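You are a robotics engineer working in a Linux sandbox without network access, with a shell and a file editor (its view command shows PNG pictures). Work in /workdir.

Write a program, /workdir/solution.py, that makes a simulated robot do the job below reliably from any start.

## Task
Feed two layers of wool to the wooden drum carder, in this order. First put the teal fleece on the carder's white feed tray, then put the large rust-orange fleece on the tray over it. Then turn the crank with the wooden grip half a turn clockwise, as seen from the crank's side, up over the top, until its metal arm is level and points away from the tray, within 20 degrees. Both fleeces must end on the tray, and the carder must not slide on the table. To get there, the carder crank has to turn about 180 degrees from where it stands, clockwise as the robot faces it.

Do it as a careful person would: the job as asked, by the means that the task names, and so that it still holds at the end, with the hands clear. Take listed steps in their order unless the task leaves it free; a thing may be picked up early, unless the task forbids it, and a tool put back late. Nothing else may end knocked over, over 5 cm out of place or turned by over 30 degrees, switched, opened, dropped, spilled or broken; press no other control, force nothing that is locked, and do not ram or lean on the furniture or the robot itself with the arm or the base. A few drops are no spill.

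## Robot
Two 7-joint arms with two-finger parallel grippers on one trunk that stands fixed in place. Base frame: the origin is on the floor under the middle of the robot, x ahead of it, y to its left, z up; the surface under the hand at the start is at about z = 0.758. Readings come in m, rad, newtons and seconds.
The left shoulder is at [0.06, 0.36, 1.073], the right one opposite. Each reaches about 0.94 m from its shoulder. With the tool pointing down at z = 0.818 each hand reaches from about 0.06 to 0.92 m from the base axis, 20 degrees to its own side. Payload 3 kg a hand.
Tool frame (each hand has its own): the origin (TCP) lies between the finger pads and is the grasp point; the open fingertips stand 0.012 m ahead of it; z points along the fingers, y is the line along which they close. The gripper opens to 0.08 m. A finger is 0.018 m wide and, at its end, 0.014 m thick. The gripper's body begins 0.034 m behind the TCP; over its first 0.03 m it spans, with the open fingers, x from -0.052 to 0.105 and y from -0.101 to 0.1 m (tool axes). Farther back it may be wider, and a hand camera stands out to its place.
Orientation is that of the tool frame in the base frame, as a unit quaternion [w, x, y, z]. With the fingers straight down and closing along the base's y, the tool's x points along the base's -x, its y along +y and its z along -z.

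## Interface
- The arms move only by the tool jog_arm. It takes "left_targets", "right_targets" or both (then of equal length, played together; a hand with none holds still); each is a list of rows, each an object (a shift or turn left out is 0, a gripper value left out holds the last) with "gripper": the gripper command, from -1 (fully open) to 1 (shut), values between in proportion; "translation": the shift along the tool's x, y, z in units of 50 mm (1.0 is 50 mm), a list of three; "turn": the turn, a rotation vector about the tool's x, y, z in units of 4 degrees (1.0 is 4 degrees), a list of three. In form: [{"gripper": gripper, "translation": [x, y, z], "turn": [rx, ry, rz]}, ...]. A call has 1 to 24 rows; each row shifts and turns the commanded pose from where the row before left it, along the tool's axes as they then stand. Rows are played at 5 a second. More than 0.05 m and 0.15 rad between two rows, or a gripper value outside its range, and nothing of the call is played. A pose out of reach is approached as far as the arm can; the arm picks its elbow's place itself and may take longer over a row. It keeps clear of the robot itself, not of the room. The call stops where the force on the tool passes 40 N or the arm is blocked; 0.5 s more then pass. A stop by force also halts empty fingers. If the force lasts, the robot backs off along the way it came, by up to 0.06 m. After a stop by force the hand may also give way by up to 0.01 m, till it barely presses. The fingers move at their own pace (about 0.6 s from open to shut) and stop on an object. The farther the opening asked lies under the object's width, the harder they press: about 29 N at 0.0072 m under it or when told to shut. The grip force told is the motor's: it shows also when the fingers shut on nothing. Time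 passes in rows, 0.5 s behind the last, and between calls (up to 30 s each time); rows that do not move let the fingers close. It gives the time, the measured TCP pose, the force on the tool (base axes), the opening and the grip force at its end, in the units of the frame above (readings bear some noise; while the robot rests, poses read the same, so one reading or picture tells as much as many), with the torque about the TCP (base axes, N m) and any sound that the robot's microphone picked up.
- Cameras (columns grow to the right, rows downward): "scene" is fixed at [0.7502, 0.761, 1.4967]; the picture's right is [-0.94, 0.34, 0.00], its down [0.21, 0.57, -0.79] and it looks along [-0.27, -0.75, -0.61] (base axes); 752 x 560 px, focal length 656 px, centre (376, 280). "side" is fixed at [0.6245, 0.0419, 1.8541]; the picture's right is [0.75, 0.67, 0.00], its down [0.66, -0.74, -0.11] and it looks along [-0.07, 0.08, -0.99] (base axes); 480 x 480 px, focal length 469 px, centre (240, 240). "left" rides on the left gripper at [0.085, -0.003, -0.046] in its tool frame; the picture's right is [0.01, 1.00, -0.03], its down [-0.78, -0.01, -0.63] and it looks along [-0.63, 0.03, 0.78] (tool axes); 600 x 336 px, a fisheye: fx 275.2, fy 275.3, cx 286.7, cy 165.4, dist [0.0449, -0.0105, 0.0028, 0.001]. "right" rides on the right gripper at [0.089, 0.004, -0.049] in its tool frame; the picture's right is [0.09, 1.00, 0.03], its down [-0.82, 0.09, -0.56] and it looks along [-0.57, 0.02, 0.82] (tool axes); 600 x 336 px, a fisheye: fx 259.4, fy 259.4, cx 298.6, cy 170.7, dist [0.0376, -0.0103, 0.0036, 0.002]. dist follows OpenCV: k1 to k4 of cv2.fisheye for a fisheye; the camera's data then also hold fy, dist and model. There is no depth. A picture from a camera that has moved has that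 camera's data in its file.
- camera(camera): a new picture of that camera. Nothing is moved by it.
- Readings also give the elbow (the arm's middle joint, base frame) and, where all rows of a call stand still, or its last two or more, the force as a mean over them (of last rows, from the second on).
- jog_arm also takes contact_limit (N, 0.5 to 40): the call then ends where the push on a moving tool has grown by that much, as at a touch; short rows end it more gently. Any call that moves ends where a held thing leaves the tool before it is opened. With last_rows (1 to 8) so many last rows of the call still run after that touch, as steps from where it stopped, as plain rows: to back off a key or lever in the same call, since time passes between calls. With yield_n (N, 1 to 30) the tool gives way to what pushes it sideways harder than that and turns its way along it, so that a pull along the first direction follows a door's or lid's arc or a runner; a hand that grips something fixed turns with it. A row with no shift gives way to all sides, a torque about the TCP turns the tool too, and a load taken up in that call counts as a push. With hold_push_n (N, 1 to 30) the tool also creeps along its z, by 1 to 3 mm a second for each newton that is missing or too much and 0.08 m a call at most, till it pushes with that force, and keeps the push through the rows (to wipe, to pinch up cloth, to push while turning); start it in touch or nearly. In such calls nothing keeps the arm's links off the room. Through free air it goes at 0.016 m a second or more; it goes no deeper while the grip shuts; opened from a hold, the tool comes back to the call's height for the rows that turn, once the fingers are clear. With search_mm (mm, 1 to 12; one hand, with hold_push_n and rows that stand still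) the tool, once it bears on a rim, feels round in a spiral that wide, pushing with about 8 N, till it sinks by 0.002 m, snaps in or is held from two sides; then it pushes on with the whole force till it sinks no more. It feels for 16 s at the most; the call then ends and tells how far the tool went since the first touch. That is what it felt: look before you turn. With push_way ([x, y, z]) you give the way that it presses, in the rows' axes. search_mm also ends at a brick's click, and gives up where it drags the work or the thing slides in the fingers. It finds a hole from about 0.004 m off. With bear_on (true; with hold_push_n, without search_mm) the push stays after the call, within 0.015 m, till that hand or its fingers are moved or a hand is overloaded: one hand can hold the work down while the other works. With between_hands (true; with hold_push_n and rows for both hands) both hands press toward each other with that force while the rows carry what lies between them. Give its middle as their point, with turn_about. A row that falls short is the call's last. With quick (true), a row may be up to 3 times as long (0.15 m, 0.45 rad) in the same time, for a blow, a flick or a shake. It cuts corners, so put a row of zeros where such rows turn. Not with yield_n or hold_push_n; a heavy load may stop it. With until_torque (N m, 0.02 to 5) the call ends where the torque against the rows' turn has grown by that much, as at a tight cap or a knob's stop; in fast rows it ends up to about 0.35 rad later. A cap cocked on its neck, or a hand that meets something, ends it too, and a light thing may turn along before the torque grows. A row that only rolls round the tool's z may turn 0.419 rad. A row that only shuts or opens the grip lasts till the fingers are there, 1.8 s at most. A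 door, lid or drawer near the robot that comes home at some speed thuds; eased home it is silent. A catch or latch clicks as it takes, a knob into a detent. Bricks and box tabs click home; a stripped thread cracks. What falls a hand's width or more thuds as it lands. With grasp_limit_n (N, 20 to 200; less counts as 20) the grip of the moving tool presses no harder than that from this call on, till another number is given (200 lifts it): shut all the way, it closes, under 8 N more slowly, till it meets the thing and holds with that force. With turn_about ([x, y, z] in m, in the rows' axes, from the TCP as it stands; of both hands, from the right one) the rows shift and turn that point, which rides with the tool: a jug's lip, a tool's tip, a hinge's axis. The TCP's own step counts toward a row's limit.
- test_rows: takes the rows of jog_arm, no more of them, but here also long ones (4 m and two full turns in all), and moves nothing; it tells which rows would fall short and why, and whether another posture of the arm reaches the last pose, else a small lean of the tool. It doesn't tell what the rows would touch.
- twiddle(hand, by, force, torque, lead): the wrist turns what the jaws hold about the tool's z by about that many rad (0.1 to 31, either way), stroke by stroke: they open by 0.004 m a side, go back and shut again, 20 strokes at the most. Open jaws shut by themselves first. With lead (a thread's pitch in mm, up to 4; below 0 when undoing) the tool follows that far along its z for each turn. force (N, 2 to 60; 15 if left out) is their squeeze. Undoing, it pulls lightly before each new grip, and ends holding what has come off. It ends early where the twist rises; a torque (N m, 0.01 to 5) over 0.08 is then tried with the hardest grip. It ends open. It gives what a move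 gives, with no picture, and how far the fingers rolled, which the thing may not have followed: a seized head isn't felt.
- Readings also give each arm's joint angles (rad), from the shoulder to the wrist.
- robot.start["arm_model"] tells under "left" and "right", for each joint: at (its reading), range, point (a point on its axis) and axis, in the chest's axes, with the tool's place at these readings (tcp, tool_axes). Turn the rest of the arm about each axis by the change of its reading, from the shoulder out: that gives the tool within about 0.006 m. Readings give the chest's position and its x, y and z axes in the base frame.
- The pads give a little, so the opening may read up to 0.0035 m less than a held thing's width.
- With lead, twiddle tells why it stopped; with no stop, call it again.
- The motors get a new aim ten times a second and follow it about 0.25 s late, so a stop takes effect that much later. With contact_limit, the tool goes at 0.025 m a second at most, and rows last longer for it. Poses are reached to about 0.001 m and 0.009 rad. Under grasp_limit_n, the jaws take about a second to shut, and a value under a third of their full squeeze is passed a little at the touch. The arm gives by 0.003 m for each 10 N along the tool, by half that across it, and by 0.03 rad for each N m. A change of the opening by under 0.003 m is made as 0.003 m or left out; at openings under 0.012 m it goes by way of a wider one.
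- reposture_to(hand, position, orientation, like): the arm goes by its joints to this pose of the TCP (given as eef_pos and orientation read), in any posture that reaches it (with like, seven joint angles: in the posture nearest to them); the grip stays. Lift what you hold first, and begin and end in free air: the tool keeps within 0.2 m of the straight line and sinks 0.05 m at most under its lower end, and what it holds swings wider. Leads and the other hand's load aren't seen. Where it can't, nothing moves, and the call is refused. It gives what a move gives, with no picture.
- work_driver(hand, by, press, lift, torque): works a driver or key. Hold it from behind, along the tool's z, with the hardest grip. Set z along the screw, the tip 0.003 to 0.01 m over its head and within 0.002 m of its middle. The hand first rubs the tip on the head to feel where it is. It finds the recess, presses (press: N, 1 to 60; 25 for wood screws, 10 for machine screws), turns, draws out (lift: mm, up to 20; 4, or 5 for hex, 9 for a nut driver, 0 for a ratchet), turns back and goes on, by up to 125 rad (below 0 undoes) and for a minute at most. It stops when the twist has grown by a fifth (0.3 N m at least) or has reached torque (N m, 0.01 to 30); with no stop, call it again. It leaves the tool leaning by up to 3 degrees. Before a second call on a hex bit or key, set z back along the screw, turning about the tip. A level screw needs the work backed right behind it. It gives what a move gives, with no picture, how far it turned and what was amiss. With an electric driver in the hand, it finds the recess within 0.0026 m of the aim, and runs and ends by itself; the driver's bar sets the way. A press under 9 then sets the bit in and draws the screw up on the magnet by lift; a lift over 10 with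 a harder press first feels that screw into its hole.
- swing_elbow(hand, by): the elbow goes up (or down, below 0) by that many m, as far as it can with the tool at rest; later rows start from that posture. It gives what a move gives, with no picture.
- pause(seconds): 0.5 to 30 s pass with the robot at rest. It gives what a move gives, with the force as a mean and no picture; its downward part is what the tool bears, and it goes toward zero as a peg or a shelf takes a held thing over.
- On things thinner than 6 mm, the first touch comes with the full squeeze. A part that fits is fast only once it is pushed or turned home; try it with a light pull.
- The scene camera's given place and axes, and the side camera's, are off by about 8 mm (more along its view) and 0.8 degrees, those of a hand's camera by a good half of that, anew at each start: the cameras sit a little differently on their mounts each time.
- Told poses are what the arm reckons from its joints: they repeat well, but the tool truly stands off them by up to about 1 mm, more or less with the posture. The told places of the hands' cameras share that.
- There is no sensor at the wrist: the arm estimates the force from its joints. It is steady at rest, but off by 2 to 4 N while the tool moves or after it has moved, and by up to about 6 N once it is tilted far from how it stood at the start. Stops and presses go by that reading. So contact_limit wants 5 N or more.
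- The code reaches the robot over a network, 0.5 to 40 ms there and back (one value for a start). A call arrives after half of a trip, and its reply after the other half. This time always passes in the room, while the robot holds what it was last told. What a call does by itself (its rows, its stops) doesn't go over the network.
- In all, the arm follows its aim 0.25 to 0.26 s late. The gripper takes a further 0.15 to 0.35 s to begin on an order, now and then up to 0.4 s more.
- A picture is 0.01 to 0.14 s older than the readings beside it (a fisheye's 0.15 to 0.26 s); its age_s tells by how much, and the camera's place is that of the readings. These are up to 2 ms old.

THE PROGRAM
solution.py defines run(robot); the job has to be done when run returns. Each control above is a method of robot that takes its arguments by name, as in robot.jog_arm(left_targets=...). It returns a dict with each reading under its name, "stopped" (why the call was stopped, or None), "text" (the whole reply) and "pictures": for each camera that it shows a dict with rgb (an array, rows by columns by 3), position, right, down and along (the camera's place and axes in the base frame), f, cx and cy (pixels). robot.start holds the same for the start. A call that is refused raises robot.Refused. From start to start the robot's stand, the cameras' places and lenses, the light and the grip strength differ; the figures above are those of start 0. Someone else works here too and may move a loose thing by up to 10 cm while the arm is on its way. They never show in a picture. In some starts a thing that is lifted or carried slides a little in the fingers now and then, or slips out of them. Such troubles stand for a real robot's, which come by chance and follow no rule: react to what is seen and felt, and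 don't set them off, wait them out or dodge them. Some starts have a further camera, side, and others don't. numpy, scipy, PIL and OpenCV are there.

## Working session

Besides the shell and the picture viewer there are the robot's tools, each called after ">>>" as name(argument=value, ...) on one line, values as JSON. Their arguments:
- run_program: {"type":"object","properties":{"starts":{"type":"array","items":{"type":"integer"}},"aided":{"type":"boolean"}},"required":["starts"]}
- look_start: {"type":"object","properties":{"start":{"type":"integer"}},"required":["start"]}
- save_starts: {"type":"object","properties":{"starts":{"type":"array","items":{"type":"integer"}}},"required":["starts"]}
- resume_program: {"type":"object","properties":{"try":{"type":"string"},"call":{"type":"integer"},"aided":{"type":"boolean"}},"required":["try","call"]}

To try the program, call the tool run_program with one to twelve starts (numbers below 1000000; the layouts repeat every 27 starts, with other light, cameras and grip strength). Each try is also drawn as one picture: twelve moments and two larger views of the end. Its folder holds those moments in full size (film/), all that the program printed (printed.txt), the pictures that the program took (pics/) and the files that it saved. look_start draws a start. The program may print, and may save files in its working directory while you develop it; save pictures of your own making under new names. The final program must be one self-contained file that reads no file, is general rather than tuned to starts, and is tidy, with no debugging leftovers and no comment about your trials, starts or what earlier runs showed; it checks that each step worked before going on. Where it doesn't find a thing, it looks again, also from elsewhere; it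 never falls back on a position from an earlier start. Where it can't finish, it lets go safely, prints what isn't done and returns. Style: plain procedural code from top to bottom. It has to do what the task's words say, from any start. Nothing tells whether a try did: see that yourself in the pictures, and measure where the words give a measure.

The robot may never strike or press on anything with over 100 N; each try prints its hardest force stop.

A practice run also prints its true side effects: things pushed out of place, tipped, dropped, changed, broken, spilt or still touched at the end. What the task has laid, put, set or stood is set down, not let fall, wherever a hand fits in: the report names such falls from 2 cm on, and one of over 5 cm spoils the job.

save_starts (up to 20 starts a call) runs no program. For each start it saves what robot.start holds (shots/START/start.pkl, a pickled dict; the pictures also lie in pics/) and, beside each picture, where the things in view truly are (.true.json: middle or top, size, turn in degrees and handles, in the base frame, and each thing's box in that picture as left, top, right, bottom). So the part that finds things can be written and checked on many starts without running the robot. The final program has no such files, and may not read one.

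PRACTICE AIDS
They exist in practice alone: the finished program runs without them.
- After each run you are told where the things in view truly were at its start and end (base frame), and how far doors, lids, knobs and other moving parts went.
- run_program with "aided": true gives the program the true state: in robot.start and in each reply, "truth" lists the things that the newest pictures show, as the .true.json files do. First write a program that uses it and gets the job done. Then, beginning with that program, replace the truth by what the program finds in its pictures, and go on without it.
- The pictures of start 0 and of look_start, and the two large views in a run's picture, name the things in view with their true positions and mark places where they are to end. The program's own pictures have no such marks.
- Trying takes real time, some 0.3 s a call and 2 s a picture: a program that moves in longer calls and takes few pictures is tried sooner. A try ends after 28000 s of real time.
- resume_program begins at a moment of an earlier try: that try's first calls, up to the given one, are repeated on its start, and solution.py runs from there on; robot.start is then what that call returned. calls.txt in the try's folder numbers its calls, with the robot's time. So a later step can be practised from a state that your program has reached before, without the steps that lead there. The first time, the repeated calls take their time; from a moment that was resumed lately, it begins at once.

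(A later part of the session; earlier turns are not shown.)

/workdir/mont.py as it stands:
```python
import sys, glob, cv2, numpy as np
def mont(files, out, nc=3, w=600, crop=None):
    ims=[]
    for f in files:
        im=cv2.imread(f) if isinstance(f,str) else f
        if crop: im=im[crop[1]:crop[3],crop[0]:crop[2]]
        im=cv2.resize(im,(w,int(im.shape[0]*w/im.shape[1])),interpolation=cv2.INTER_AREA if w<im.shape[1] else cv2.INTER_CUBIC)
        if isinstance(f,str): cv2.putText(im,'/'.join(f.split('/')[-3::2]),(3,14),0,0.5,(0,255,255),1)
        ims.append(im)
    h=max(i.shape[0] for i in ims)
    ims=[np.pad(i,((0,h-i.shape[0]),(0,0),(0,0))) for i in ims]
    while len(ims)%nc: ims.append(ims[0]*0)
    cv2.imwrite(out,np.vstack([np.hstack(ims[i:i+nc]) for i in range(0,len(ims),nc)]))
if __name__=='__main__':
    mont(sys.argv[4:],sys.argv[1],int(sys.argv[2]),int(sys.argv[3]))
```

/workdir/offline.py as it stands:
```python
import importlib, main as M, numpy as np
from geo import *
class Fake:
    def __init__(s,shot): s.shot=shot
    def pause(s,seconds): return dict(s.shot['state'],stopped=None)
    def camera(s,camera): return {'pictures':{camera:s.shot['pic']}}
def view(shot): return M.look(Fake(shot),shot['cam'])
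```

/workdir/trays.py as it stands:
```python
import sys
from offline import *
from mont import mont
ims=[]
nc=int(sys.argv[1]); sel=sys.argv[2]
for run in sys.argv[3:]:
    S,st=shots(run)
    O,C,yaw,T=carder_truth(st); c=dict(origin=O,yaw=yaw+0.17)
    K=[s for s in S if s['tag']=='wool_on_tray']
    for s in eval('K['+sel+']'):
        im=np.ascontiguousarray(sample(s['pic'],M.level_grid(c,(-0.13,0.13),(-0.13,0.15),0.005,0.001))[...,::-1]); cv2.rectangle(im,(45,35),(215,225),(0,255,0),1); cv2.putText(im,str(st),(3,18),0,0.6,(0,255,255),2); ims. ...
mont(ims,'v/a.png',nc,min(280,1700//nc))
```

>>> run_program(starts=[1,2,3,4,5,6,7,8], aided=true)

```text
start 1: the program ran to its end; ended at 185 s after 128 calls; force stops 0; side effects: none; picture: runs/013_start1/film.png
truly, at the start (base frame, m): teal wool fleece middle [0.401, -0.085, 0.755], its own corners [[0.325, -0.018, 0.755], [0.354, -0.175, 0.755], [0.477, -0.153, 0.755], [0.448, 0.005, 0.755]], 100% lying open; carder feed tray top [0.783, 0.094, 0.851], turned -84.0 degrees; rust and gold wool fleece middle [0.371, 0.183, 0.755], its own corners [[0.264, 0.301, 0.755], [0.293, 0.044, 0.755], [0.478, 0.065, 0.755], [0.449, 0.322, 0.755]], 100% lying open; carder crank middle [0.674, -0.179, 0.887], turned to -130.0 degrees (shut 0.0, open 360.0); wooden crank grip middle [0.611, -0.127, 0.887], turned to -0.0 degrees (shut 0.0, open 360.0); carding drum middle [0.816, -0.188, 0.886], turned to -130.0 degrees (shut 0.0, open 360.0)
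truly, at the end (base frame, m): teal wool fleece middle [0.778, 0.108, 0.853], its own corners [[0.701, 0.174, 0.853], [0.733, 0.018, 0.853], [0.855, 0.042, 0.853], [0.823, 0.198, 0.854]], 100% lying open; carder feed tray top [0.783, 0.094, 0.851], turned -84.0 degrees; rust and gold wool fleece middle [0.78, 0.121, 0.866], its own corners [[0.722, 0.139, 0.859], [0.71, 0.008, 0.855], [0.887, 0.049, 0.853], [0.87, 0.133, 0.853]], 65% lying open; carder crank middle [0.679, -0.231, 0.887], turned to 50.1 degrees (shut 0.0, open 360.0)
truly, parts that move: carder crank turns from 0 (shut) to 360 (open) degrees: -130 at the start, -130.1 to 50.1 on the way, 50.1 at the end; wooden crank grip turns from 0 (shut) to 360 (open) degrees: -0 at the start, -177.6 to 2.3 on the way, -177.6 at the end; carding drum turns from 0 (shut) to 360 (open) degrees: -130 at the start, -130.1 to 50.1 on the way, 50.1 at the end; small carding roller turns from 0 (shut) to 360 (open) degrees: 34.9 at the start, -13.4 to 34.9 on the way, -13.4 at the end; belt tension pulley turns from 0 (shut) to 360 (open) degrees: 185.2 at the start, -71.3 to 185.3 on the way, -71.3 at the end; idler pulley turns from 0 (shut) to 360 (open) degrees: 124.7 at the start, -48 to 124.8 on the way, -48 at the end
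INJECTED ('teal', 'Z>0.0') [-0.396 -0.131  0.008] width 0.0
Both fleeces are on the tray and the crank has made half a turn.
clock 185.2 calls 128 pics 22

start 2: the program ran to its end; ended at 199 s after 138 calls; force stops 0; side effects: none; picture: runs/013_start2/film.png
truly, at the start (base frame, m): teal wool fleece middle [0.441, -0.062, 0.758], its own corners [[0.38, 0.019, 0.758], [0.378, -0.141, 0.758], [0.503, -0.143, 0.758], [0.505, 0.017, 0.758]], 100% lying open; carder feed tray top [0.851, 0.038, 0.854], turned -95.0 degrees; rust and gold wool fleece middle [0.464, 0.207, 0.758], its own corners [[0.383, 0.343, 0.758], [0.361, 0.086, 0.758], [0.546, 0.07, 0.758], [0.568, 0.328, 0.758]], 100% lying open; carder crank middle [0.69, -0.208, 0.89], turned to -130.0 degrees (shut 0.0, open 360.0); wooden crank grip middle [0.639, -0.144, 0.89], turned to -0.0 degrees (shut 0.0, open 360.0); small carding roller middle [0.882, -0.094, 0.901], turned to 34.9 degrees (shut 0.0, open 360.0); drum carder middle [0.849, -0.107, 0.873], turned -95.0 degrees; carding drum middle [0.828, -0.245, 0.89], turned to -130.0 degrees (shut 0.0, open 360.0)
truly, at the end (base frame, m): teal wool fleece middle [0.858, 0.068, 0.858], its own corners [[0.788, 0.135, 0.857], [0.803, 0.035, 0.856], [0.923, 0.04, 0.857], [0.911, 0.147, 0.857]], 88% lying open; carder feed tray top [0.851, 0.038, 0.854], turned -95.0 degrees; rust and gold wool fleece middle [0.851, 0.042, 0.87], its own corners [[0.796, 0.043, 0.862], [0.758, -0.037, 0.857], [0.941, -0.039, 0.857], [0.939, 0.003, 0.863]], 58% lying open; carder crank middle [0.686, -0.259, 0.89], turned to 50.4 degrees (shut 0.0, open 360.0)
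truly, parts that move: carder crank turns from 0 (shut) to 360 (open) degrees: -130 at the start, -130.8 to 50.4 on the way, 50.4 at the end; wooden crank grip turns from 0 (shut) to 360 (open) degrees: -0 at the start, -174 to 7.4 on the way, -174 at the end; small carding roller turns from 0 (shut) to 360 (open) degrees: 34.9 at the start, -13.5 to 35.1 on the way, -13.5 at the end; carding drum turns from 0 (shut) to 360 (open) degrees: -130 at the start, -130.8 to 50.4 on the way, 50.4 at the end; idler pulley turns from 0 (shut) to 360 (open) degrees: 124.7 at the start, -48.3 to 125.5 on the way, -48.3 at the end
INJECTED ('teal', 'X>-0.2') [-0.194  0.022  0.15 ] width 0.0
Both fleeces are on the tray and the crank has made half a turn.
clock 199.1 calls 138 pics 24

start 3: the program ran to its end; ended at 152 s after 95 calls; force stops 2, the hardest at 40 N; side effects: none; picture: runs/013_start3/film.png
truly, at the start (base frame, m): teal wool fleece middle [0.375, -0.085, 0.756], its own corners [[0.299, -0.017, 0.756], [0.327, -0.175, 0.756], [0.45, -0.153, 0.756], [0.422, 0.005, 0.756]], 100% lying open; carder feed tray top [0.758, 0.092, 0.851], turned -84.0 degrees; rust and gold wool fleece middle [0.346, 0.183, 0.756], its own corners [[0.24, 0.302, 0.756], [0.268, 0.045, 0.756], [0.452, 0.065, 0.756], [0.425, 0.322, 0.756]], 100% lying open; carder crank middle [0.647, -0.181, 0.888], turned to -130.0 degrees (shut 0.0, open 360.0); wooden crank grip middle [0.584, -0.128, 0.888], turned to -0.0 degrees (shut 0.0, open 360.0); carding drum middle [0.789, -0.191, 0.887], turned to -130.0 degrees (shut 0.0, open 360.0); small carding roller middle [0.813, -0.033, 0.899], turned to 34.9 degrees (shut 0.0, open 360.0)
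truly, at the end (base frame, m): teal wool fleece middle [0.644, 0.113, 0.88], its own corners [[0.595, 0.157, 0.831], [0.627, 0.099, 0.853], [0.691, 0.088, 0.854], [0.683, 0.182, 0.855]], 58% lying open; carder feed tray top [0.758, 0.092, 0.851], turned -84.0 degrees; rust and gold wool fleece middle [0.346, 0.183, 0.756], its own corners [[0.24, 0.302, 0.756], [0.268, 0.045, 0.756], [0.452, 0.065, 0.756], [0.425, 0.322, 0.756]], 100% lying open; carder crank middle [0.647, -0.181, 0.888], turned to -130.0 degrees (shut 0.0, open 360.0); small carding roller middle [0.813, -0.033, 0.899], turned to 34.9 degrees (shut 0.0, open 360.0); drum carder middle [0.784, -0.052, 0.871], turned -84.0 degrees; wooden crank grip middle [0.584, -0.128, 0.888], turned to -0.0 degrees (shut 0.0, open 360.0); carding drum middle [0.789, -0.191, 0.887], turned to -130.0 degrees (shut 0.0, open 360.0); flat plastic bag middle [0.952, 0.178, 0.753], its own corners [[0.879, 0.166, 0.754], [0.983, 0.111, 0.753], [1.025, 0.19, 0.753], [0.921, 0.245, 0.754]], 100% lying open; brown wool roving middle [0.989, 0.186, 0.764]; orange silk twist middle [1.022, 0.117, 0.76]; copper sparkle fibre middle [1.033, 0.045, 0.768]; grey wool hank middle [1.015, 0.262, 0.771]; blue wool tuft middle [1.045, 0.142, 0.762]; flat plastic bag middle [0.991, 0.301, 0.753], its own corners [[0.95, 0.353, 0.753], [0.967, 0.239, 0.754], [1.032, 0.248, 0.753], [1.016, 0.362, 0.754]], 100% lying open; plum wool fleece middle [0.752, 0.438, 0.756], its own corners [[0.688, 0.517, 0.756], [0.691, 0.357, 0.756], [0.816, 0.359, 0.756], [0.813, 0.519, 0.756]], 100% lying open
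truly, parts that move: carder crank turns from 0 (shut) to 360 (open) degrees: -130 at the start, -130 to -130 on the way, -130 at the end; wooden crank grip turns from 0 (shut) to 360 (open) degrees: -0 at the start, -0 to -0 on the way, -0 at the end; carding drum turns from 0 (shut) to 360 (open) degrees: -130 at the start, -130 to -130 on the way, -130 at the end; small carding roller turns from 0 (shut) to 360 (open) degrees: 34.9 at the start, 34.9 to 34.9 on the way, 34.9 at the end; idler pulley turns from 0 (shut) to 360 (open) degrees: 124.7 at the start, 124.7 to 124.7 on the way, 124.7 at the end
INJECTED ('teal', 'X>-0.125') [-0.111  0.022  0.15 ] width 0.0
Stopped: the teal fleece could not be laid on the tray. Not done: teal fleece on the tray, rust fleece over it, half a turn of the crank, wool still in place.
clock 151.8 calls 95 pics 14

start 4: the program ran to its end; ended at 170 s after 118 calls; force stops 0; side effects: none; picture: runs/013_start4/film.png
truly, at the start (base frame, m): teal wool fleece middle [0.395, -0.124, 0.77], its own corners [[0.326, -0.05, 0.77], [0.34, -0.209, 0.77], [0.464, -0.199, 0.77], [0.451, -0.039, 0.77]], 100% lying open; carder feed tray top [0.793, 0.017, 0.866], turned -89.0 degrees; rust and gold wool fleece middle [0.391, 0.146, 0.77], its own corners [[0.296, 0.273, 0.77], [0.3, 0.015, 0.77], [0.486, 0.018, 0.77], [0.482, 0.276, 0.77]], 100% lying open; carder crank middle [0.657, -0.245, 0.902], turned to -130.0 degrees (shut 0.0, open 360.0); wooden crank grip middle [0.6, -0.186, 0.902], turned to -0.0 degrees (shut 0.0, open 360.0); carding drum middle [0.798, -0.267, 0.902], turned to -130.0 degrees (shut 0.0, open 360.0)
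truly, at the end (base frame, m): teal wool fleece middle [0.806, -0.057, 0.871], its own corners [[0.747, -0.031, 0.868], [0.731, -0.108, 0.867], [0.852, -0.136, 0.872], [0.866, -0.062, 0.869]], 77% lying open; carder feed tray top [0.793, 0.017, 0.866], turned -89.0 degrees; rust and gold wool fleece middle [0.786, -0.017, 0.891], its own corners [[0.747, -0.038, 0.876], [0.697, -0.084, 0.869], [0.873, -0.074, 0.878], [0.836, -0.009, 0.873]], 41% lying open; carder crank middle [0.658, -0.296, 0.902], turned to 50.9 degrees (shut 0.0, open 360.0); wooden crank grip middle [0.602, -0.356, 0.901], turned to -177.4 degrees (shut 0.0, open 360.0)
truly, parts that move: carder crank turns from 0 (shut) to 360 (open) degrees: -130 at the start, -130 to 50.9 on the way, 50.9 at the end; wooden crank grip turns from 0 (shut) to 360 (open) degrees: -0 at the start, -177.4 to 3.1 on the way, -177.4 at the end; carding drum turns from 0 (shut) to 360 (open) degrees: -130 at the start, -130 to 50.9 on the way, 50.9 at the end; small carding roller turns from 0 (shut) to 360 (open) degrees: 34.9 at the start, -13.7 to 34.9 on the way, -13.7 at the end; idler pulley turns from 0 (shut) to 360 (open) degrees: 124.7 at the start, -48.9 to 124.7 on the way, -48.9 at the end
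INJECTED ('teal', 'X>-0.06') [-0.056  0.022  0.15 ] width 0.0
Both fleeces are on the tray and the crank has made half a turn.
clock 169.5 calls 118 pics 19

start 5: the program ran to its end; ended at 179 s after 129 calls; force stops 0; side effects: none; picture: runs/013_start5/film.png
truly, at the start (base frame, m): teal wool fleece middle [0.37, -0.095, 0.763], its own corners [[0.3, -0.021, 0.763], [0.316, -0.181, 0.763], [0.44, -0.169, 0.763], [0.425, -0.009, 0.763]], 100% lying open; carder feed tray top [0.766, 0.051, 0.859], turned -88.0 degrees; rust and gold wool fleece middle [0.363, 0.175, 0.763], its own corners [[0.267, 0.301, 0.763], [0.273, 0.043, 0.763], [0.459, 0.048, 0.763], [0.453, 0.306, 0.763]], 100% lying open; carder crank middle [0.634, -0.212, 0.896], turned to -130.0 degrees (shut 0.0, open 360.0); wooden crank grip middle [0.575, -0.155, 0.896], turned to -0.0 degrees (shut 0.0, open 360.0); small carding roller middle [0.811, -0.078, 0.906], turned to 34.9 degrees (shut 0.0, open 360.0); drum carder middle [0.78, -0.094, 0.878], turned -88.0 degrees; carding drum middle [0.775, -0.233, 0.895], turned to -130.0 degrees (shut 0.0, open 360.0)
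truly, at the end (base frame, m): teal wool fleece middle [0.763, 0.065, 0.862], its own corners [[0.693, 0.138, 0.862], [0.71, -0.021, 0.862], [0.834, -0.008, 0.862], [0.816, 0.151, 0.862]], 100% lying open; carder feed tray top [0.766, 0.051, 0.859], turned -88.0 degrees; rust and gold wool fleece middle [0.768, 0.073, 0.888], its own corners [[0.677, 0.084, 0.898], [0.673, 0.078, 0.9], [0.858, 0.072, 0.905], [0.86, 0.079, 0.9]], 29% lying open; carder crank middle [0.635, -0.264, 0.895], turned to 50.9 degrees (shut 0.0, open 360.0); wooden crank grip middle [0.58, -0.325, 0.894], turned to -177.5 degrees (shut 0.0, open 360.0)
truly, parts that move: carder crank turns from 0 (shut) to 360 (open) degrees: -130 at the start, -130.7 to 50.9 on the way, 50.9 at the end; wooden crank grip turns from 0 (shut) to 360 (open) degrees: -0 at the start, -177.5 to 3.9 on the way, -177.5 at the end; small carding roller turns from 0 (shut) to 360 (open) degrees: 34.9 at the start, -13.7 to 35.1 on the way, -13.7 at the end; carding drum turns from 0 (shut) to 360 (open) degrees: -130 at the start, -130.7 to 50.9 on the way, 50.9 at the end; idler pulley turns from 0 (shut) to 360 (open) degrees: 124.7 at the start, -48.9 to 125.4 on the way, -48.9 at the end
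INJECTED ('rust', 'Z>0.05') [-0.395  0.156  0.057] width 0.0
Both fleeces are on the tray and the crank has made half a turn.
clock 178.7 calls 129 pics 22

start 6: the program ran to its end; ended at 191 s after 146 calls; force stops 0; side effects: none; picture: runs/013_start6/film.png
truly, at the start (base frame, m): teal wool fleece middle [0.342, -0.152, 0.768], its own corners [[0.281, -0.072, 0.768], [0.279, -0.232, 0.768], [0.404, -0.233, 0.768], [0.406, -0.073, 0.768]], 100% lying open; carder feed tray top [0.752, -0.05, 0.864], turned -95.0 degrees; rust and gold wool fleece middle [0.364, 0.117, 0.768], its own corners [[0.281, 0.253, 0.768], [0.261, -0.004, 0.768], [0.446, -0.019, 0.768], [0.467, 0.238, 0.768]], 100% lying open; carder crank middle [0.592, -0.297, 0.901], turned to -130.0 degrees (shut 0.0, open 360.0); wooden crank grip middle [0.54, -0.233, 0.901], turned to -0.0 degrees (shut 0.0, open 360.0); carding drum middle [0.73, -0.333, 0.9], turned to -130.0 degrees (shut 0.0, open 360.0)
truly, at the end (base frame, m): teal wool fleece middle [0.753, -0.026, 0.867], its own corners [[0.688, 0.051, 0.867], [0.693, -0.108, 0.867], [0.817, -0.104, 0.867], [0.813, 0.055, 0.867]], 100% lying open; carder feed tray top [0.752, -0.049, 0.864], turned -95.0 degrees; rust and gold wool fleece middle [0.759, -0.007, 0.888], its own corners [[0.659, 0.019, 0.867], [0.749, 0.021, 0.888], [0.83, -0.122, 0.875], [0.825, -0.045, 0.871]], 48% lying open; carder crank middle [0.588, -0.348, 0.9], turned to 51.3 degrees (shut 0.0, open 360.0); wooden crank grip middle [0.526, -0.403, 0.899], turned to -178.8 degrees (shut 0.0, open 360.0); doffer pin middle [0.621, -0.729, 0.775], turned 8.0 degrees
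truly, parts that move: carder crank turns from 0 (shut) to 360 (open) degrees: -130 at the start, -130 to 51.5 on the way, 51.3 at the end; wooden crank grip turns from 0 (shut) to 360 (open) degrees: -0 at the start, -179 to 2 on the way, -178.8 at the end; carding drum turns from 0 (shut) to 360 (open) degrees: -130 at the start, -130 to 51.5 on the way, 51.3 at the end; small carding roller turns from 0 (shut) to 360 (open) degrees: 34.9 at the start, -13.8 to 34.9 on the way, -13.8 at the end; idler pulley turns from 0 (shut) to 360 (open) degrees: 124.7 at the start, -49.4 to 124.7 on the way, -49.2 at the end
INJECTED ('rust', 'X>-0.22') [-0.194  0.022  0.22 ] width 0.0
Both fleeces are on the tray and the crank has made half a turn.
clock 190.8 calls 146 pics 26

start 7: the program ran to its end; ended at 192 s after 138 calls; force stops 0; side effects: none; picture: runs/013_start7/film.png
truly, at the start (base frame, m): teal wool fleece middle [0.358, -0.209, 0.768], its own corners [[0.297, -0.127, 0.768], [0.293, -0.287, 0.768], [0.418, -0.29, 0.768], [0.422, -0.13, 0.768]], 100% lying open; carder feed tray top [0.769, -0.112, 0.864], turned -95.0 degrees; rust and gold wool fleece middle [0.383, 0.06, 0.768], its own corners [[0.303, 0.197, 0.768], [0.278, -0.06, 0.768], [0.464, -0.077, 0.768], [0.488, 0.18, 0.768]], 100% lying open; carder crank middle [0.605, -0.357, 0.9], turned to -130.0 degrees (shut 0.0, open 360.0); wooden crank grip middle [0.554, -0.293, 0.9], turned to -0.0 degrees (shut 0.0, open 360.0); carding drum middle [0.743, -0.395, 0.9], turned to -130.0 degrees (shut 0.0, open 360.0); small carding roller middle [0.798, -0.245, 0.911], turned to 34.9 degrees (shut 0.0, open 360.0)
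truly, at the end (base frame, m): teal wool fleece middle [0.764, -0.131, 0.869], its own corners [[0.694, -0.063, 0.866], [0.72, -0.156, 0.867], [0.835, -0.188, 0.868], [0.818, -0.052, 0.866]], 86% lying open; carder feed tray top [0.769, -0.112, 0.864], turned -95.0 degrees; rust and gold wool fleece middle [0.765, -0.114, 0.886], its own corners [[0.844, -0.131, 0.867], [0.865, -0.127, 0.866], [0.756, -0.102, 0.876], [0.769, -0.103, 0.872]], 39% lying open; carder crank middle [0.6, -0.408, 0.9], turned to 49.8 degrees (shut 0.0, open 360.0); wooden crank grip middle [0.538, -0.462, 0.901], turned to -176.2 degrees (shut 0.0, open 360.0); doffer pin middle [0.599, -0.794, 0.774], turned -1.0 degrees
truly, parts that move: carder crank turns from 0 (shut) to 360 (open) degrees: -130 at the start, -130.3 to 49.8 on the way, 49.8 at the end; wooden crank grip turns from 0 (shut) to 360 (open) degrees: -0 at the start, -176.3 to 2.8 on the way, -176.2 at the end; carding drum turns from 0 (shut) to 360 (open) degrees: -130 at the start, -130.3 to 49.8 on the way, 49.8 at the end; small carding roller turns from 0 (shut) to 360 (open) degrees: 34.9 at the start, -13.4 to 34.9 on the way, -13.4 at the end; idler pulley turns from 0 (shut) to 360 (open) degrees: 124.7 at the start, -47.7 to 124.9 on the way, -47.7 at the end
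INJECTED ('rust', 'X>-0.125') [-0.111  0.022  0.22 ] width 0.0
Both fleeces are on the tray and the crank has made half a turn.
clock 191.9 calls 138 pics 24

start 8: the program ran to its end; ended at 172 s after 118 calls; force stops 0; side effects: none; picture: runs/013_start8/film.png
truly, at the start (base frame, m): teal wool fleece middle [0.384, -0.048, 0.771], its own corners [[0.308, 0.019, 0.771], [0.337, -0.138, 0.771], [0.46, -0.116, 0.771], [0.431, 0.042, 0.771]], 100% lying open; carder feed tray top [0.767, 0.13, 0.867], turned -84.0 degrees; rust and gold wool fleece middle [0.354, 0.22, 0.771], its own corners [[0.247, 0.338, 0.771], [0.276, 0.081, 0.771], [0.461, 0.102, 0.771], [0.432, 0.359, 0.771]], 100% lying open; carder crank middle [0.657, -0.143, 0.903], turned to -130.0 degrees (shut 0.0, open 360.0); wooden crank grip middle [0.594, -0.09, 0.903], turned to -0.0 degrees (shut 0.0, open 360.0); carding drum middle [0.799, -0.152, 0.902], turned to -130.0 degrees (shut 0.0, open 360.0); small carding roller middle [0.822, 0.006, 0.914], turned to 34.9 degrees (shut 0.0, open 360.0); drum carder middle [0.793, -0.013, 0.886], turned -84.0 degrees; idler pulley middle [0.948, -0.231, 0.903], turned to 124.7 degrees (shut 0.0, open 360.0); white packing brush middle [0.782, -0.385, 0.794], turned -1.0 degrees
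truly, at the end (base frame, m): teal wool fleece middle [0.765, 0.149, 0.87], its own corners [[0.688, 0.215, 0.869], [0.719, 0.06, 0.869], [0.841, 0.082, 0.869], [0.809, 0.239, 0.871]], 100% lying open; carder feed tray top [0.767, 0.13, 0.867], turned -84.0 degrees; rust and gold wool fleece middle [0.767, 0.131, 0.881], its own corners [[0.665, 0.217, 0.87], [0.676, 0.133, 0.87], [0.859, 0.147, 0.869], [0.847, 0.237, 0.87]], 66% lying open; carder crank middle [0.662, -0.194, 0.902], turned to 51.5 degrees (shut 0.0, open 360.0); plum wool fleece middle [0.758, 0.477, 0.771], its own corners [[0.694, 0.555, 0.771], [0.698, 0.395, 0.771], [0.822, 0.398, 0.771], [0.819, 0.558, 0.771]], 100% lying open
truly, parts that move: carder crank turns from 0 (shut) to 360 (open) degrees: -130 at the start, -130.1 to 51.5 on the way, 51.5 at the end; wooden crank grip turns from 0 (shut) to 360 (open) degrees: -0 at the start, -180.5 to 0.4 on the way, -180.5 at the end; carding drum turns from 0 (shut) to 360 (open) degrees: -130 at the start, -130.1 to 51.5 on the way, 51.5 at the end; small carding roller turns from 0 (shut) to 360 (open) degrees: 34.9 at the start, -13.8 to 34.9 on the way, -13.8 at the end; idler pulley turns from 0 (shut) to 360 (open) degrees: 124.7 at the start, -49.4 to 124.7 on the way, -49.4 at the end
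INJECTED ('rust', 'X>-0.02') [-0.     0.022  0.22 ] width 0.0
Both fleeces are on the tray and the crank has made half a turn.
clock 172.0 calls 118 pics 19
```

```bash
cd /workdir && python3 trays.py 7 0:9 runs/013* && cut -c1-200 runs/013_start3/log.txt | sed -n 28,100p
```

```text
35 t=54.1 feed>centre_on_tray>travel l [0.7899, 0.125, 0.9114] F[-1.2, 2.0, -3.3] w0.0801 g0.1  q[0.2, 0.7, 0.2, 1.5, -0.3, 0.7, -2.5]
36 t=57.5 centre_on_tray>pinch_up>touch_down l [0.7897, 0.1243, 0.866] F[0.4, 0.0, -0.5] w0.0801 g0.1 stopped in row 14  q[0.2, 0.8, 0.2, 1.5, -0.4, 0.7, -2.5]
37 t=60.0 centre_on_tray>pinch_up>set_fingers l [0.7901, 0.1248, 0.8659] F[-2.0, 0.2, 4.9] w0.0 g18.5  q[0.2, 0.8, 0.2, 1.4, -0.4, 0.7, -2.5]
38 t=62.7 feed>let_go>shift l [0.79, 0.125, 1.0434] F[0.8, 2.1, -0.7] w0.0 g18.6  q[0.2, 0.6, 0.2, 1.3, -0.3, 1.0, -2.6]
39 t=64.0 feed>let_go>set_fingers l [0.7901, 0.1248, 1.0434] F[1.0, 1.8, -0.5] w0.0801 g0.2  q[0.2, 0.6, 0.2, 1.3, -0.3, 1.0, -2.6]
40 t=65.0 feed>wool_on_tray>travel l [0.736, 0.1168, 1.0512] F[-1.6, 0.1, -1.0] w0.0801 g0.1  q[0.2, 0.4, 0.2, 1.8, -0.4, 0.7, -2.4]
42 PIC#7 feed>wool_on_tray [('teal', [0.644, 0.113, 0.88], 0.58), ('rust', [0.346, 0.183, 0.756], 1.0), ('plum', [0.752, 0.438, 0.756], 1.0)]
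43 t=67.8 feed>centre_on_tray>travel l [0.7905, 0.124, 0.9113] F[-1.1, 0.1, -2.1] w0.0801 g0.1  q[0.2, 0.8, 0.2, 1.4, -0.4, 0.7, -2.5]
44 t=71.2 centre_on_tray>pinch_up>touch_down l [0.7904, 0.1235, 0.8661] F[-0.5, -0.2, 0.4] w0.0801 g0.0 stopped in row 14  q[0.2, 0.8, 0.2, 1.4, -0.4, 0.7, -2.5]
45 t=73.8 centre_on_tray>pinch_up>set_fingers l [0.7904, 0.1236, 0.866] F[-2.0, 0.8, 4.7] w0.0 g20.5  q[0.2, 0.8, 0.2, 1.4, -0.4, 0.7, -2.5]
46 t=76.4 feed>let_go>shift l [0.7889, 0.124, 1.0451] F[0.6, 0.5, -1.8] w0.0 g20.2  q[0.2, 0.6, 0.2, 1.3, -0.3, 1.0, -2.6]
47 t=77.8 feed>let_go>set_fingers l [0.7888, 0.1239, 1.0451] F[0.5, 0.8, -2.0] w0.0801 g0.0  q[0.2, 0.6, 0.2, 1.3, -0.3, 1.0, -2.6]
48 t=78.7 feed>wool_on_tray>travel l [0.7362, 0.1172, 1.051] F[-1.1, 3.2, -1.3] w0.0801 g0.1  q[0.2, 0.4, 0.2, 1.8, -0.5, 0.6, -2.4]
50 PIC#8 feed>wool_on_tray [('teal', [0.644, 0.113, 0.88], 0.58), ('rust', [0.346, 0.183, 0.756], 1.0), ('plum', [0.752, 0.438, 0.756], 1.0)]
51 t=81.5 feed>centre_on_tray>travel l [0.7903, 0.1244, 0.9111] F[-0.3, -0.4, -0.8] w0.0801 g0.1  q[0.2, 0.8, 0.2, 1.4, -0.4, 0.7, -2.5]
52 t=85.0 centre_on_tray>pinch_up>touch_down l [0.7903, 0.1246, 0.8661] F[-1.1, 1.5, 0.6] w0.0801 g0.1 stopped in row 15  q[0.2, 0.8, 0.2, 1.4, -0.4, 0.7, -2.5]
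53 t=87.5 centre_on_tray>pinch_up>set_fingers l [0.7904, 0.1245, 0.866] F[-2.5, 2.1, 5.1] w0.0 g20.7  q[0.2, 0.8, 0.2, 1.4, -0.4, 0.7, -2.5]
54 t=90.0 feed>let_go>shift l [0.7903, 0.1244, 1.0443] F[0.5, 0.9, -2.0] w0.0 g20.4  q[0.2, 0.6, 0.2, 1.3, -0.3, 1.0, -2.6]
55 t=91.4 feed>let_go>set_fingers l [0.7903, 0.1242, 1.0446] F[0.6, 0.8, -2.0] w0.0801 g0.0  q[0.2, 0.6, 0.2, 1.3, -0.3, 1.0, -2.6]
56 t=92.4 feed>wool_on_tray>travel l [0.7359, 0.1171, 1.0513] F[-1.4, 1.0, -1.4] w0.0801 g0.0  q[0.2, 0.4, 0.2, 1.8, -0.5, 0.7, -2.4]
58 PIC#9 feed>wool_on_tray [('teal', [0.644, 0.113, 0.88], 0.58), ('rust', [0.346, 0.183, 0.756], 1.0), ('plum', [0.752, 0.438, 0.756], 1.0)]
59 t=95.0 feed>centre_on_tray>travel l [0.7885, 0.1238, 0.9113] F[-1.2, 2.2, -1.2] w0.0801 g0.1  q[0.2, 0.8, 0.2, 1.5, -0.4, 0.7, -2.5]
60 t=98.3 centre_on_tray>pinch_up>touch_down l [0.7876, 0.1236, 0.8661] F[-2.1, 0.1, -0.9] w0.0801 g0.0 stopped in row 14  q[0.2, 0.8, 0.2, 1.5, -0.4, 0.7, -2.5]
61 t=100.8 centre_on_tray>pinch_up>set_fingers l [0.7877, 0.1237, 0.866] F[-3.6, 1.0, 4.3] w0.0 g20.0  q[0.2, 0.8, 0.2, 1.5, -0.4, 0.7, -2.5]
62 t=103.3 feed>let_go>shift l [0.7879, 0.1246, 1.0446] F[0.4, 1.7, -2.3] w0.0 g20.1  q[0.1, 0.6, 0.3, 1.4, -0.3, 1.0, -2.5]
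63 t=104.7 feed>let_go>set_fingers l [0.788, 0.1246, 1.0445] F[0.5, 1.7, -1.9] w0.0798 g0.0  q[0.1, 0.6, 0.3, 1.4, -0.3, 1.0, -2.5]
64 t=105.8 feed>wool_on_tray>travel l [0.7362, 0.1161, 1.0516] F[0.7, 0.2, -0.7] w0.0798 g0.0  q[0.2, 0.4, 0.2, 1.8, -0.5, 0.7, -2.3]
66 PIC#10 feed>wool_on_tray [('teal', [0.644, 0.113, 0.88], 0.58), ('rust', [0.346, 0.183, 0.756], 1.0), ('plum', [0.752, 0.438, 0.756], 1.0)]
67 t=108.4 feed>centre_on_tray>travel l [0.7917, 0.1242, 0.9117] F[-0.5, 1.8, -0.4] w0.0798 g0.0  q[0.1, 0.8, 0.2, 1.4, -0.4, 0.7, -2.5]
68 t=111.7 centre_on_tray>pinch_up>touch_down l [0.7915, 0.1237, 0.8659] F[0.4, 2.6, 0.3] w0.0798 g0.1 stopped in row 14  q[0.2, 0.8, 0.2, 1.4, -0.4, 0.7, -2.4]
69 t=114.0 centre_on_tray>pinch_up>set_fingers l [0.7915, 0.1239, 0.8659] F[-1.4, 3.5, 4.5] w0.0 g19.9  q[0.2, 0.8, 0.2, 1.4, -0.4, 0.7, -2.4]
70 t=116.5 feed>let_go>shift l [0.7908, 0.1246, 1.0445] F[-0.3, 0.4, -1.2] w0.0 g20.5  q[0.1, 0.6, 0.3, 1.3, -0.3, 1.0, -2.5]
71 t=117.9 feed>let_go>set_fingers l [0.7905, 0.1242, 1.0449] F[-0.3, 0.7, -1.7] w0.0801 g0.0  q[0.1, 0.6, 0.3, 1.3, -0.3, 1.0, -2.5]
72 t=118.9 feed>wool_on_tray>travel l [0.7358, 0.1168, 1.0512] F[0.7, 1.8, -1.5] w0.0801 g0.0  q[0.1, 0.4, 0.3, 1.8, -0.5, 0.7, -2.3]
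74 PIC#11 feed>wool_on_tray [('teal', [0.644, 0.113, 0.88], 0.58), ('rust', [0.346, 0.183, 0.756], 1.0), ('plum', [0.752, 0.438, 0.756], 1.0)]
75 t=121.5 feed>centre_on_tray>travel l [0.7886, 0.1249, 0.9112] F[-0.1, -0.3, -0.3] w0.0801 g0.1  q[0.1, 0.8, 0.3, 1.5, -0.4, 0.7, -2.5]
76 t=125.1 centre_on_tray>pinch_up>touch_down l [0.7874, 0.1242, 0.8661] F[-1.0, 2.4, -1.2] w0.0801 g0.0 stopped in row 15  q[0.1, 0.8, 0.2, 1.5, -0.4, 0.7, -2.4]
77 t=127.6 centre_on_tray>pinch_up>set_fingers l [0.7876, 0.1245, 0.8661] F[0.2, 2.0, 4.7] w0.0 g20.1  q[0.1, 0.8, 0.2, 1.5, -0.4, 0.7, -2.4]
78 t=130.2 feed>let_go>shift l [0.7875, 0.1242, 1.0435] F[1.0, 0.6, -1.0] w0.0 g20.2  q[0.1, 0.6, 0.3, 1.4, -0.4, 1.0, -2.5]
79 t=131.5 feed>let_go>set_fingers l [0.7876, 0.1244, 1.0438] F[0.0, 0.3, -0.8] w0.0801 g0.1  q[0.1, 0.6, 0.3, 1.4, -0.4, 1.0, -2.5]
80 t=132.4 feed>wool_on_tray>travel l [0.7356, 0.1168, 1.0512] F[-0.8, 1.6, 0.6] w0.0801 g0.0  q[0.1, 0.4, 0.3, 1.8, -0.5, 0.7, -2.3]
82 PIC#12 feed>wool_on_tray [('teal', [0.644, 0.113, 0.88], 0.58), ('rust', [0.346, 0.183, 0.756], 1.0), ('plum', [0.752, 0.438, 0.756], 1.0)]
83 t=135.8 feed>centre_on_tray>travel l [0.7895, 0.1244, 0.9118] F[-0.5, 0.7, -1.5] w0.0801 g0.0  q[0.1, 0.8, 0.3, 1.5, -0.4, 0.7, -2.4]
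84 t=139.3 centre_on_tray>pinch_up>touch_down l [0.7899, 0.125, 0.866] F[1.6, 1.8, -1.4] w0.0801 g0.1 stopped in row 15  q[0.1, 0.8, 0.3, 1.4, -0.5, 0.7, -2.4]
85 t=142.0 centre_on_tray>pinch_up>set_fingers l [0.79, 0.1249, 0.866] F[1.5, 1.7, 5.5] w0.0 g20.0  q[0.1, 0.8, 0.3, 1.4, -0.5, 0.7, -2.4]
86 t=144.6 feed>let_go>shift l [0.7911, 0.1248, 1.043] F[0.4, 0.5, -1.7] w0.0 g20.3  q[0.1, 0.6, 0.4, 1.3, -0.4, 1.0, -2.5]
87 t=146.1 feed>let_go>set_fingers l [0.791, 0.1248, 1.043] F[0.0, 0.5, -1.6] w0.0801 g0.1  q[0.1, 0.6, 0.4, 1.3, -0.4, 1.0, -2.5]
88 t=147.0 feed>wool_on_tray>travel l [0.736, 0.1164, 1.0505] F[-0.5, 1.0, -0.8] w0.0801 g0.1  q[0.1, 0.4, 0.3, 1.8, -0.5, 0.7, -2.3]
90 PIC#13 feed>wool_on_tray [('teal', [0.644, 0.113, 0.88], 0.58), ('rust', [0.346, 0.183, 0.756], 1.0), ('plum', [0.752, 0.438, 0.756], 1.0)]
91 t=148.9 let_go>shift l [0.7361, 0.1163, 1.0508] F[-1.0, 0.2, -0.8] w0.0801 g0.1  q[0.1, 0.4, 0.3, 1.8, -0.5, 0.7, -2.3]
92 t=149.6 let_go>set_fingers l [0.7361, 0.1163, 1.0507] F[-1.3, 0.2, -0.9] w0.0801 g0.0  q[0.1, 0.4, 0.3, 1.8, -0.5, 0.7, -2.3]
93 t=150.4 let_go>set_fingers r [0.3795, -0.6195, 1.1499] F[0.8, -0.7, 0.0] w0.0801 g0.1  q[-0.2, -0.5, -0.4, 2.3, -0.2, 1.3, -0.5]
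94 t=151.1 let_go>shift r [0.3795, -0.6195, 1.15] F[0.7, -0.7, 0.1] w0.0801 g0.0  q[-0.2, -0.5, -0.4, 2.3, -0.2, 1.3, -0.5]
95 t=151.8 let_go>set_fingers r [0.3795, -0.6195, 1.15] F[0.8, -0.8, 0.0] w0.0801 g0.1  q[-0.2, -0.5, -0.4, 2.3, -0.2, 1.3, -0.5]
```

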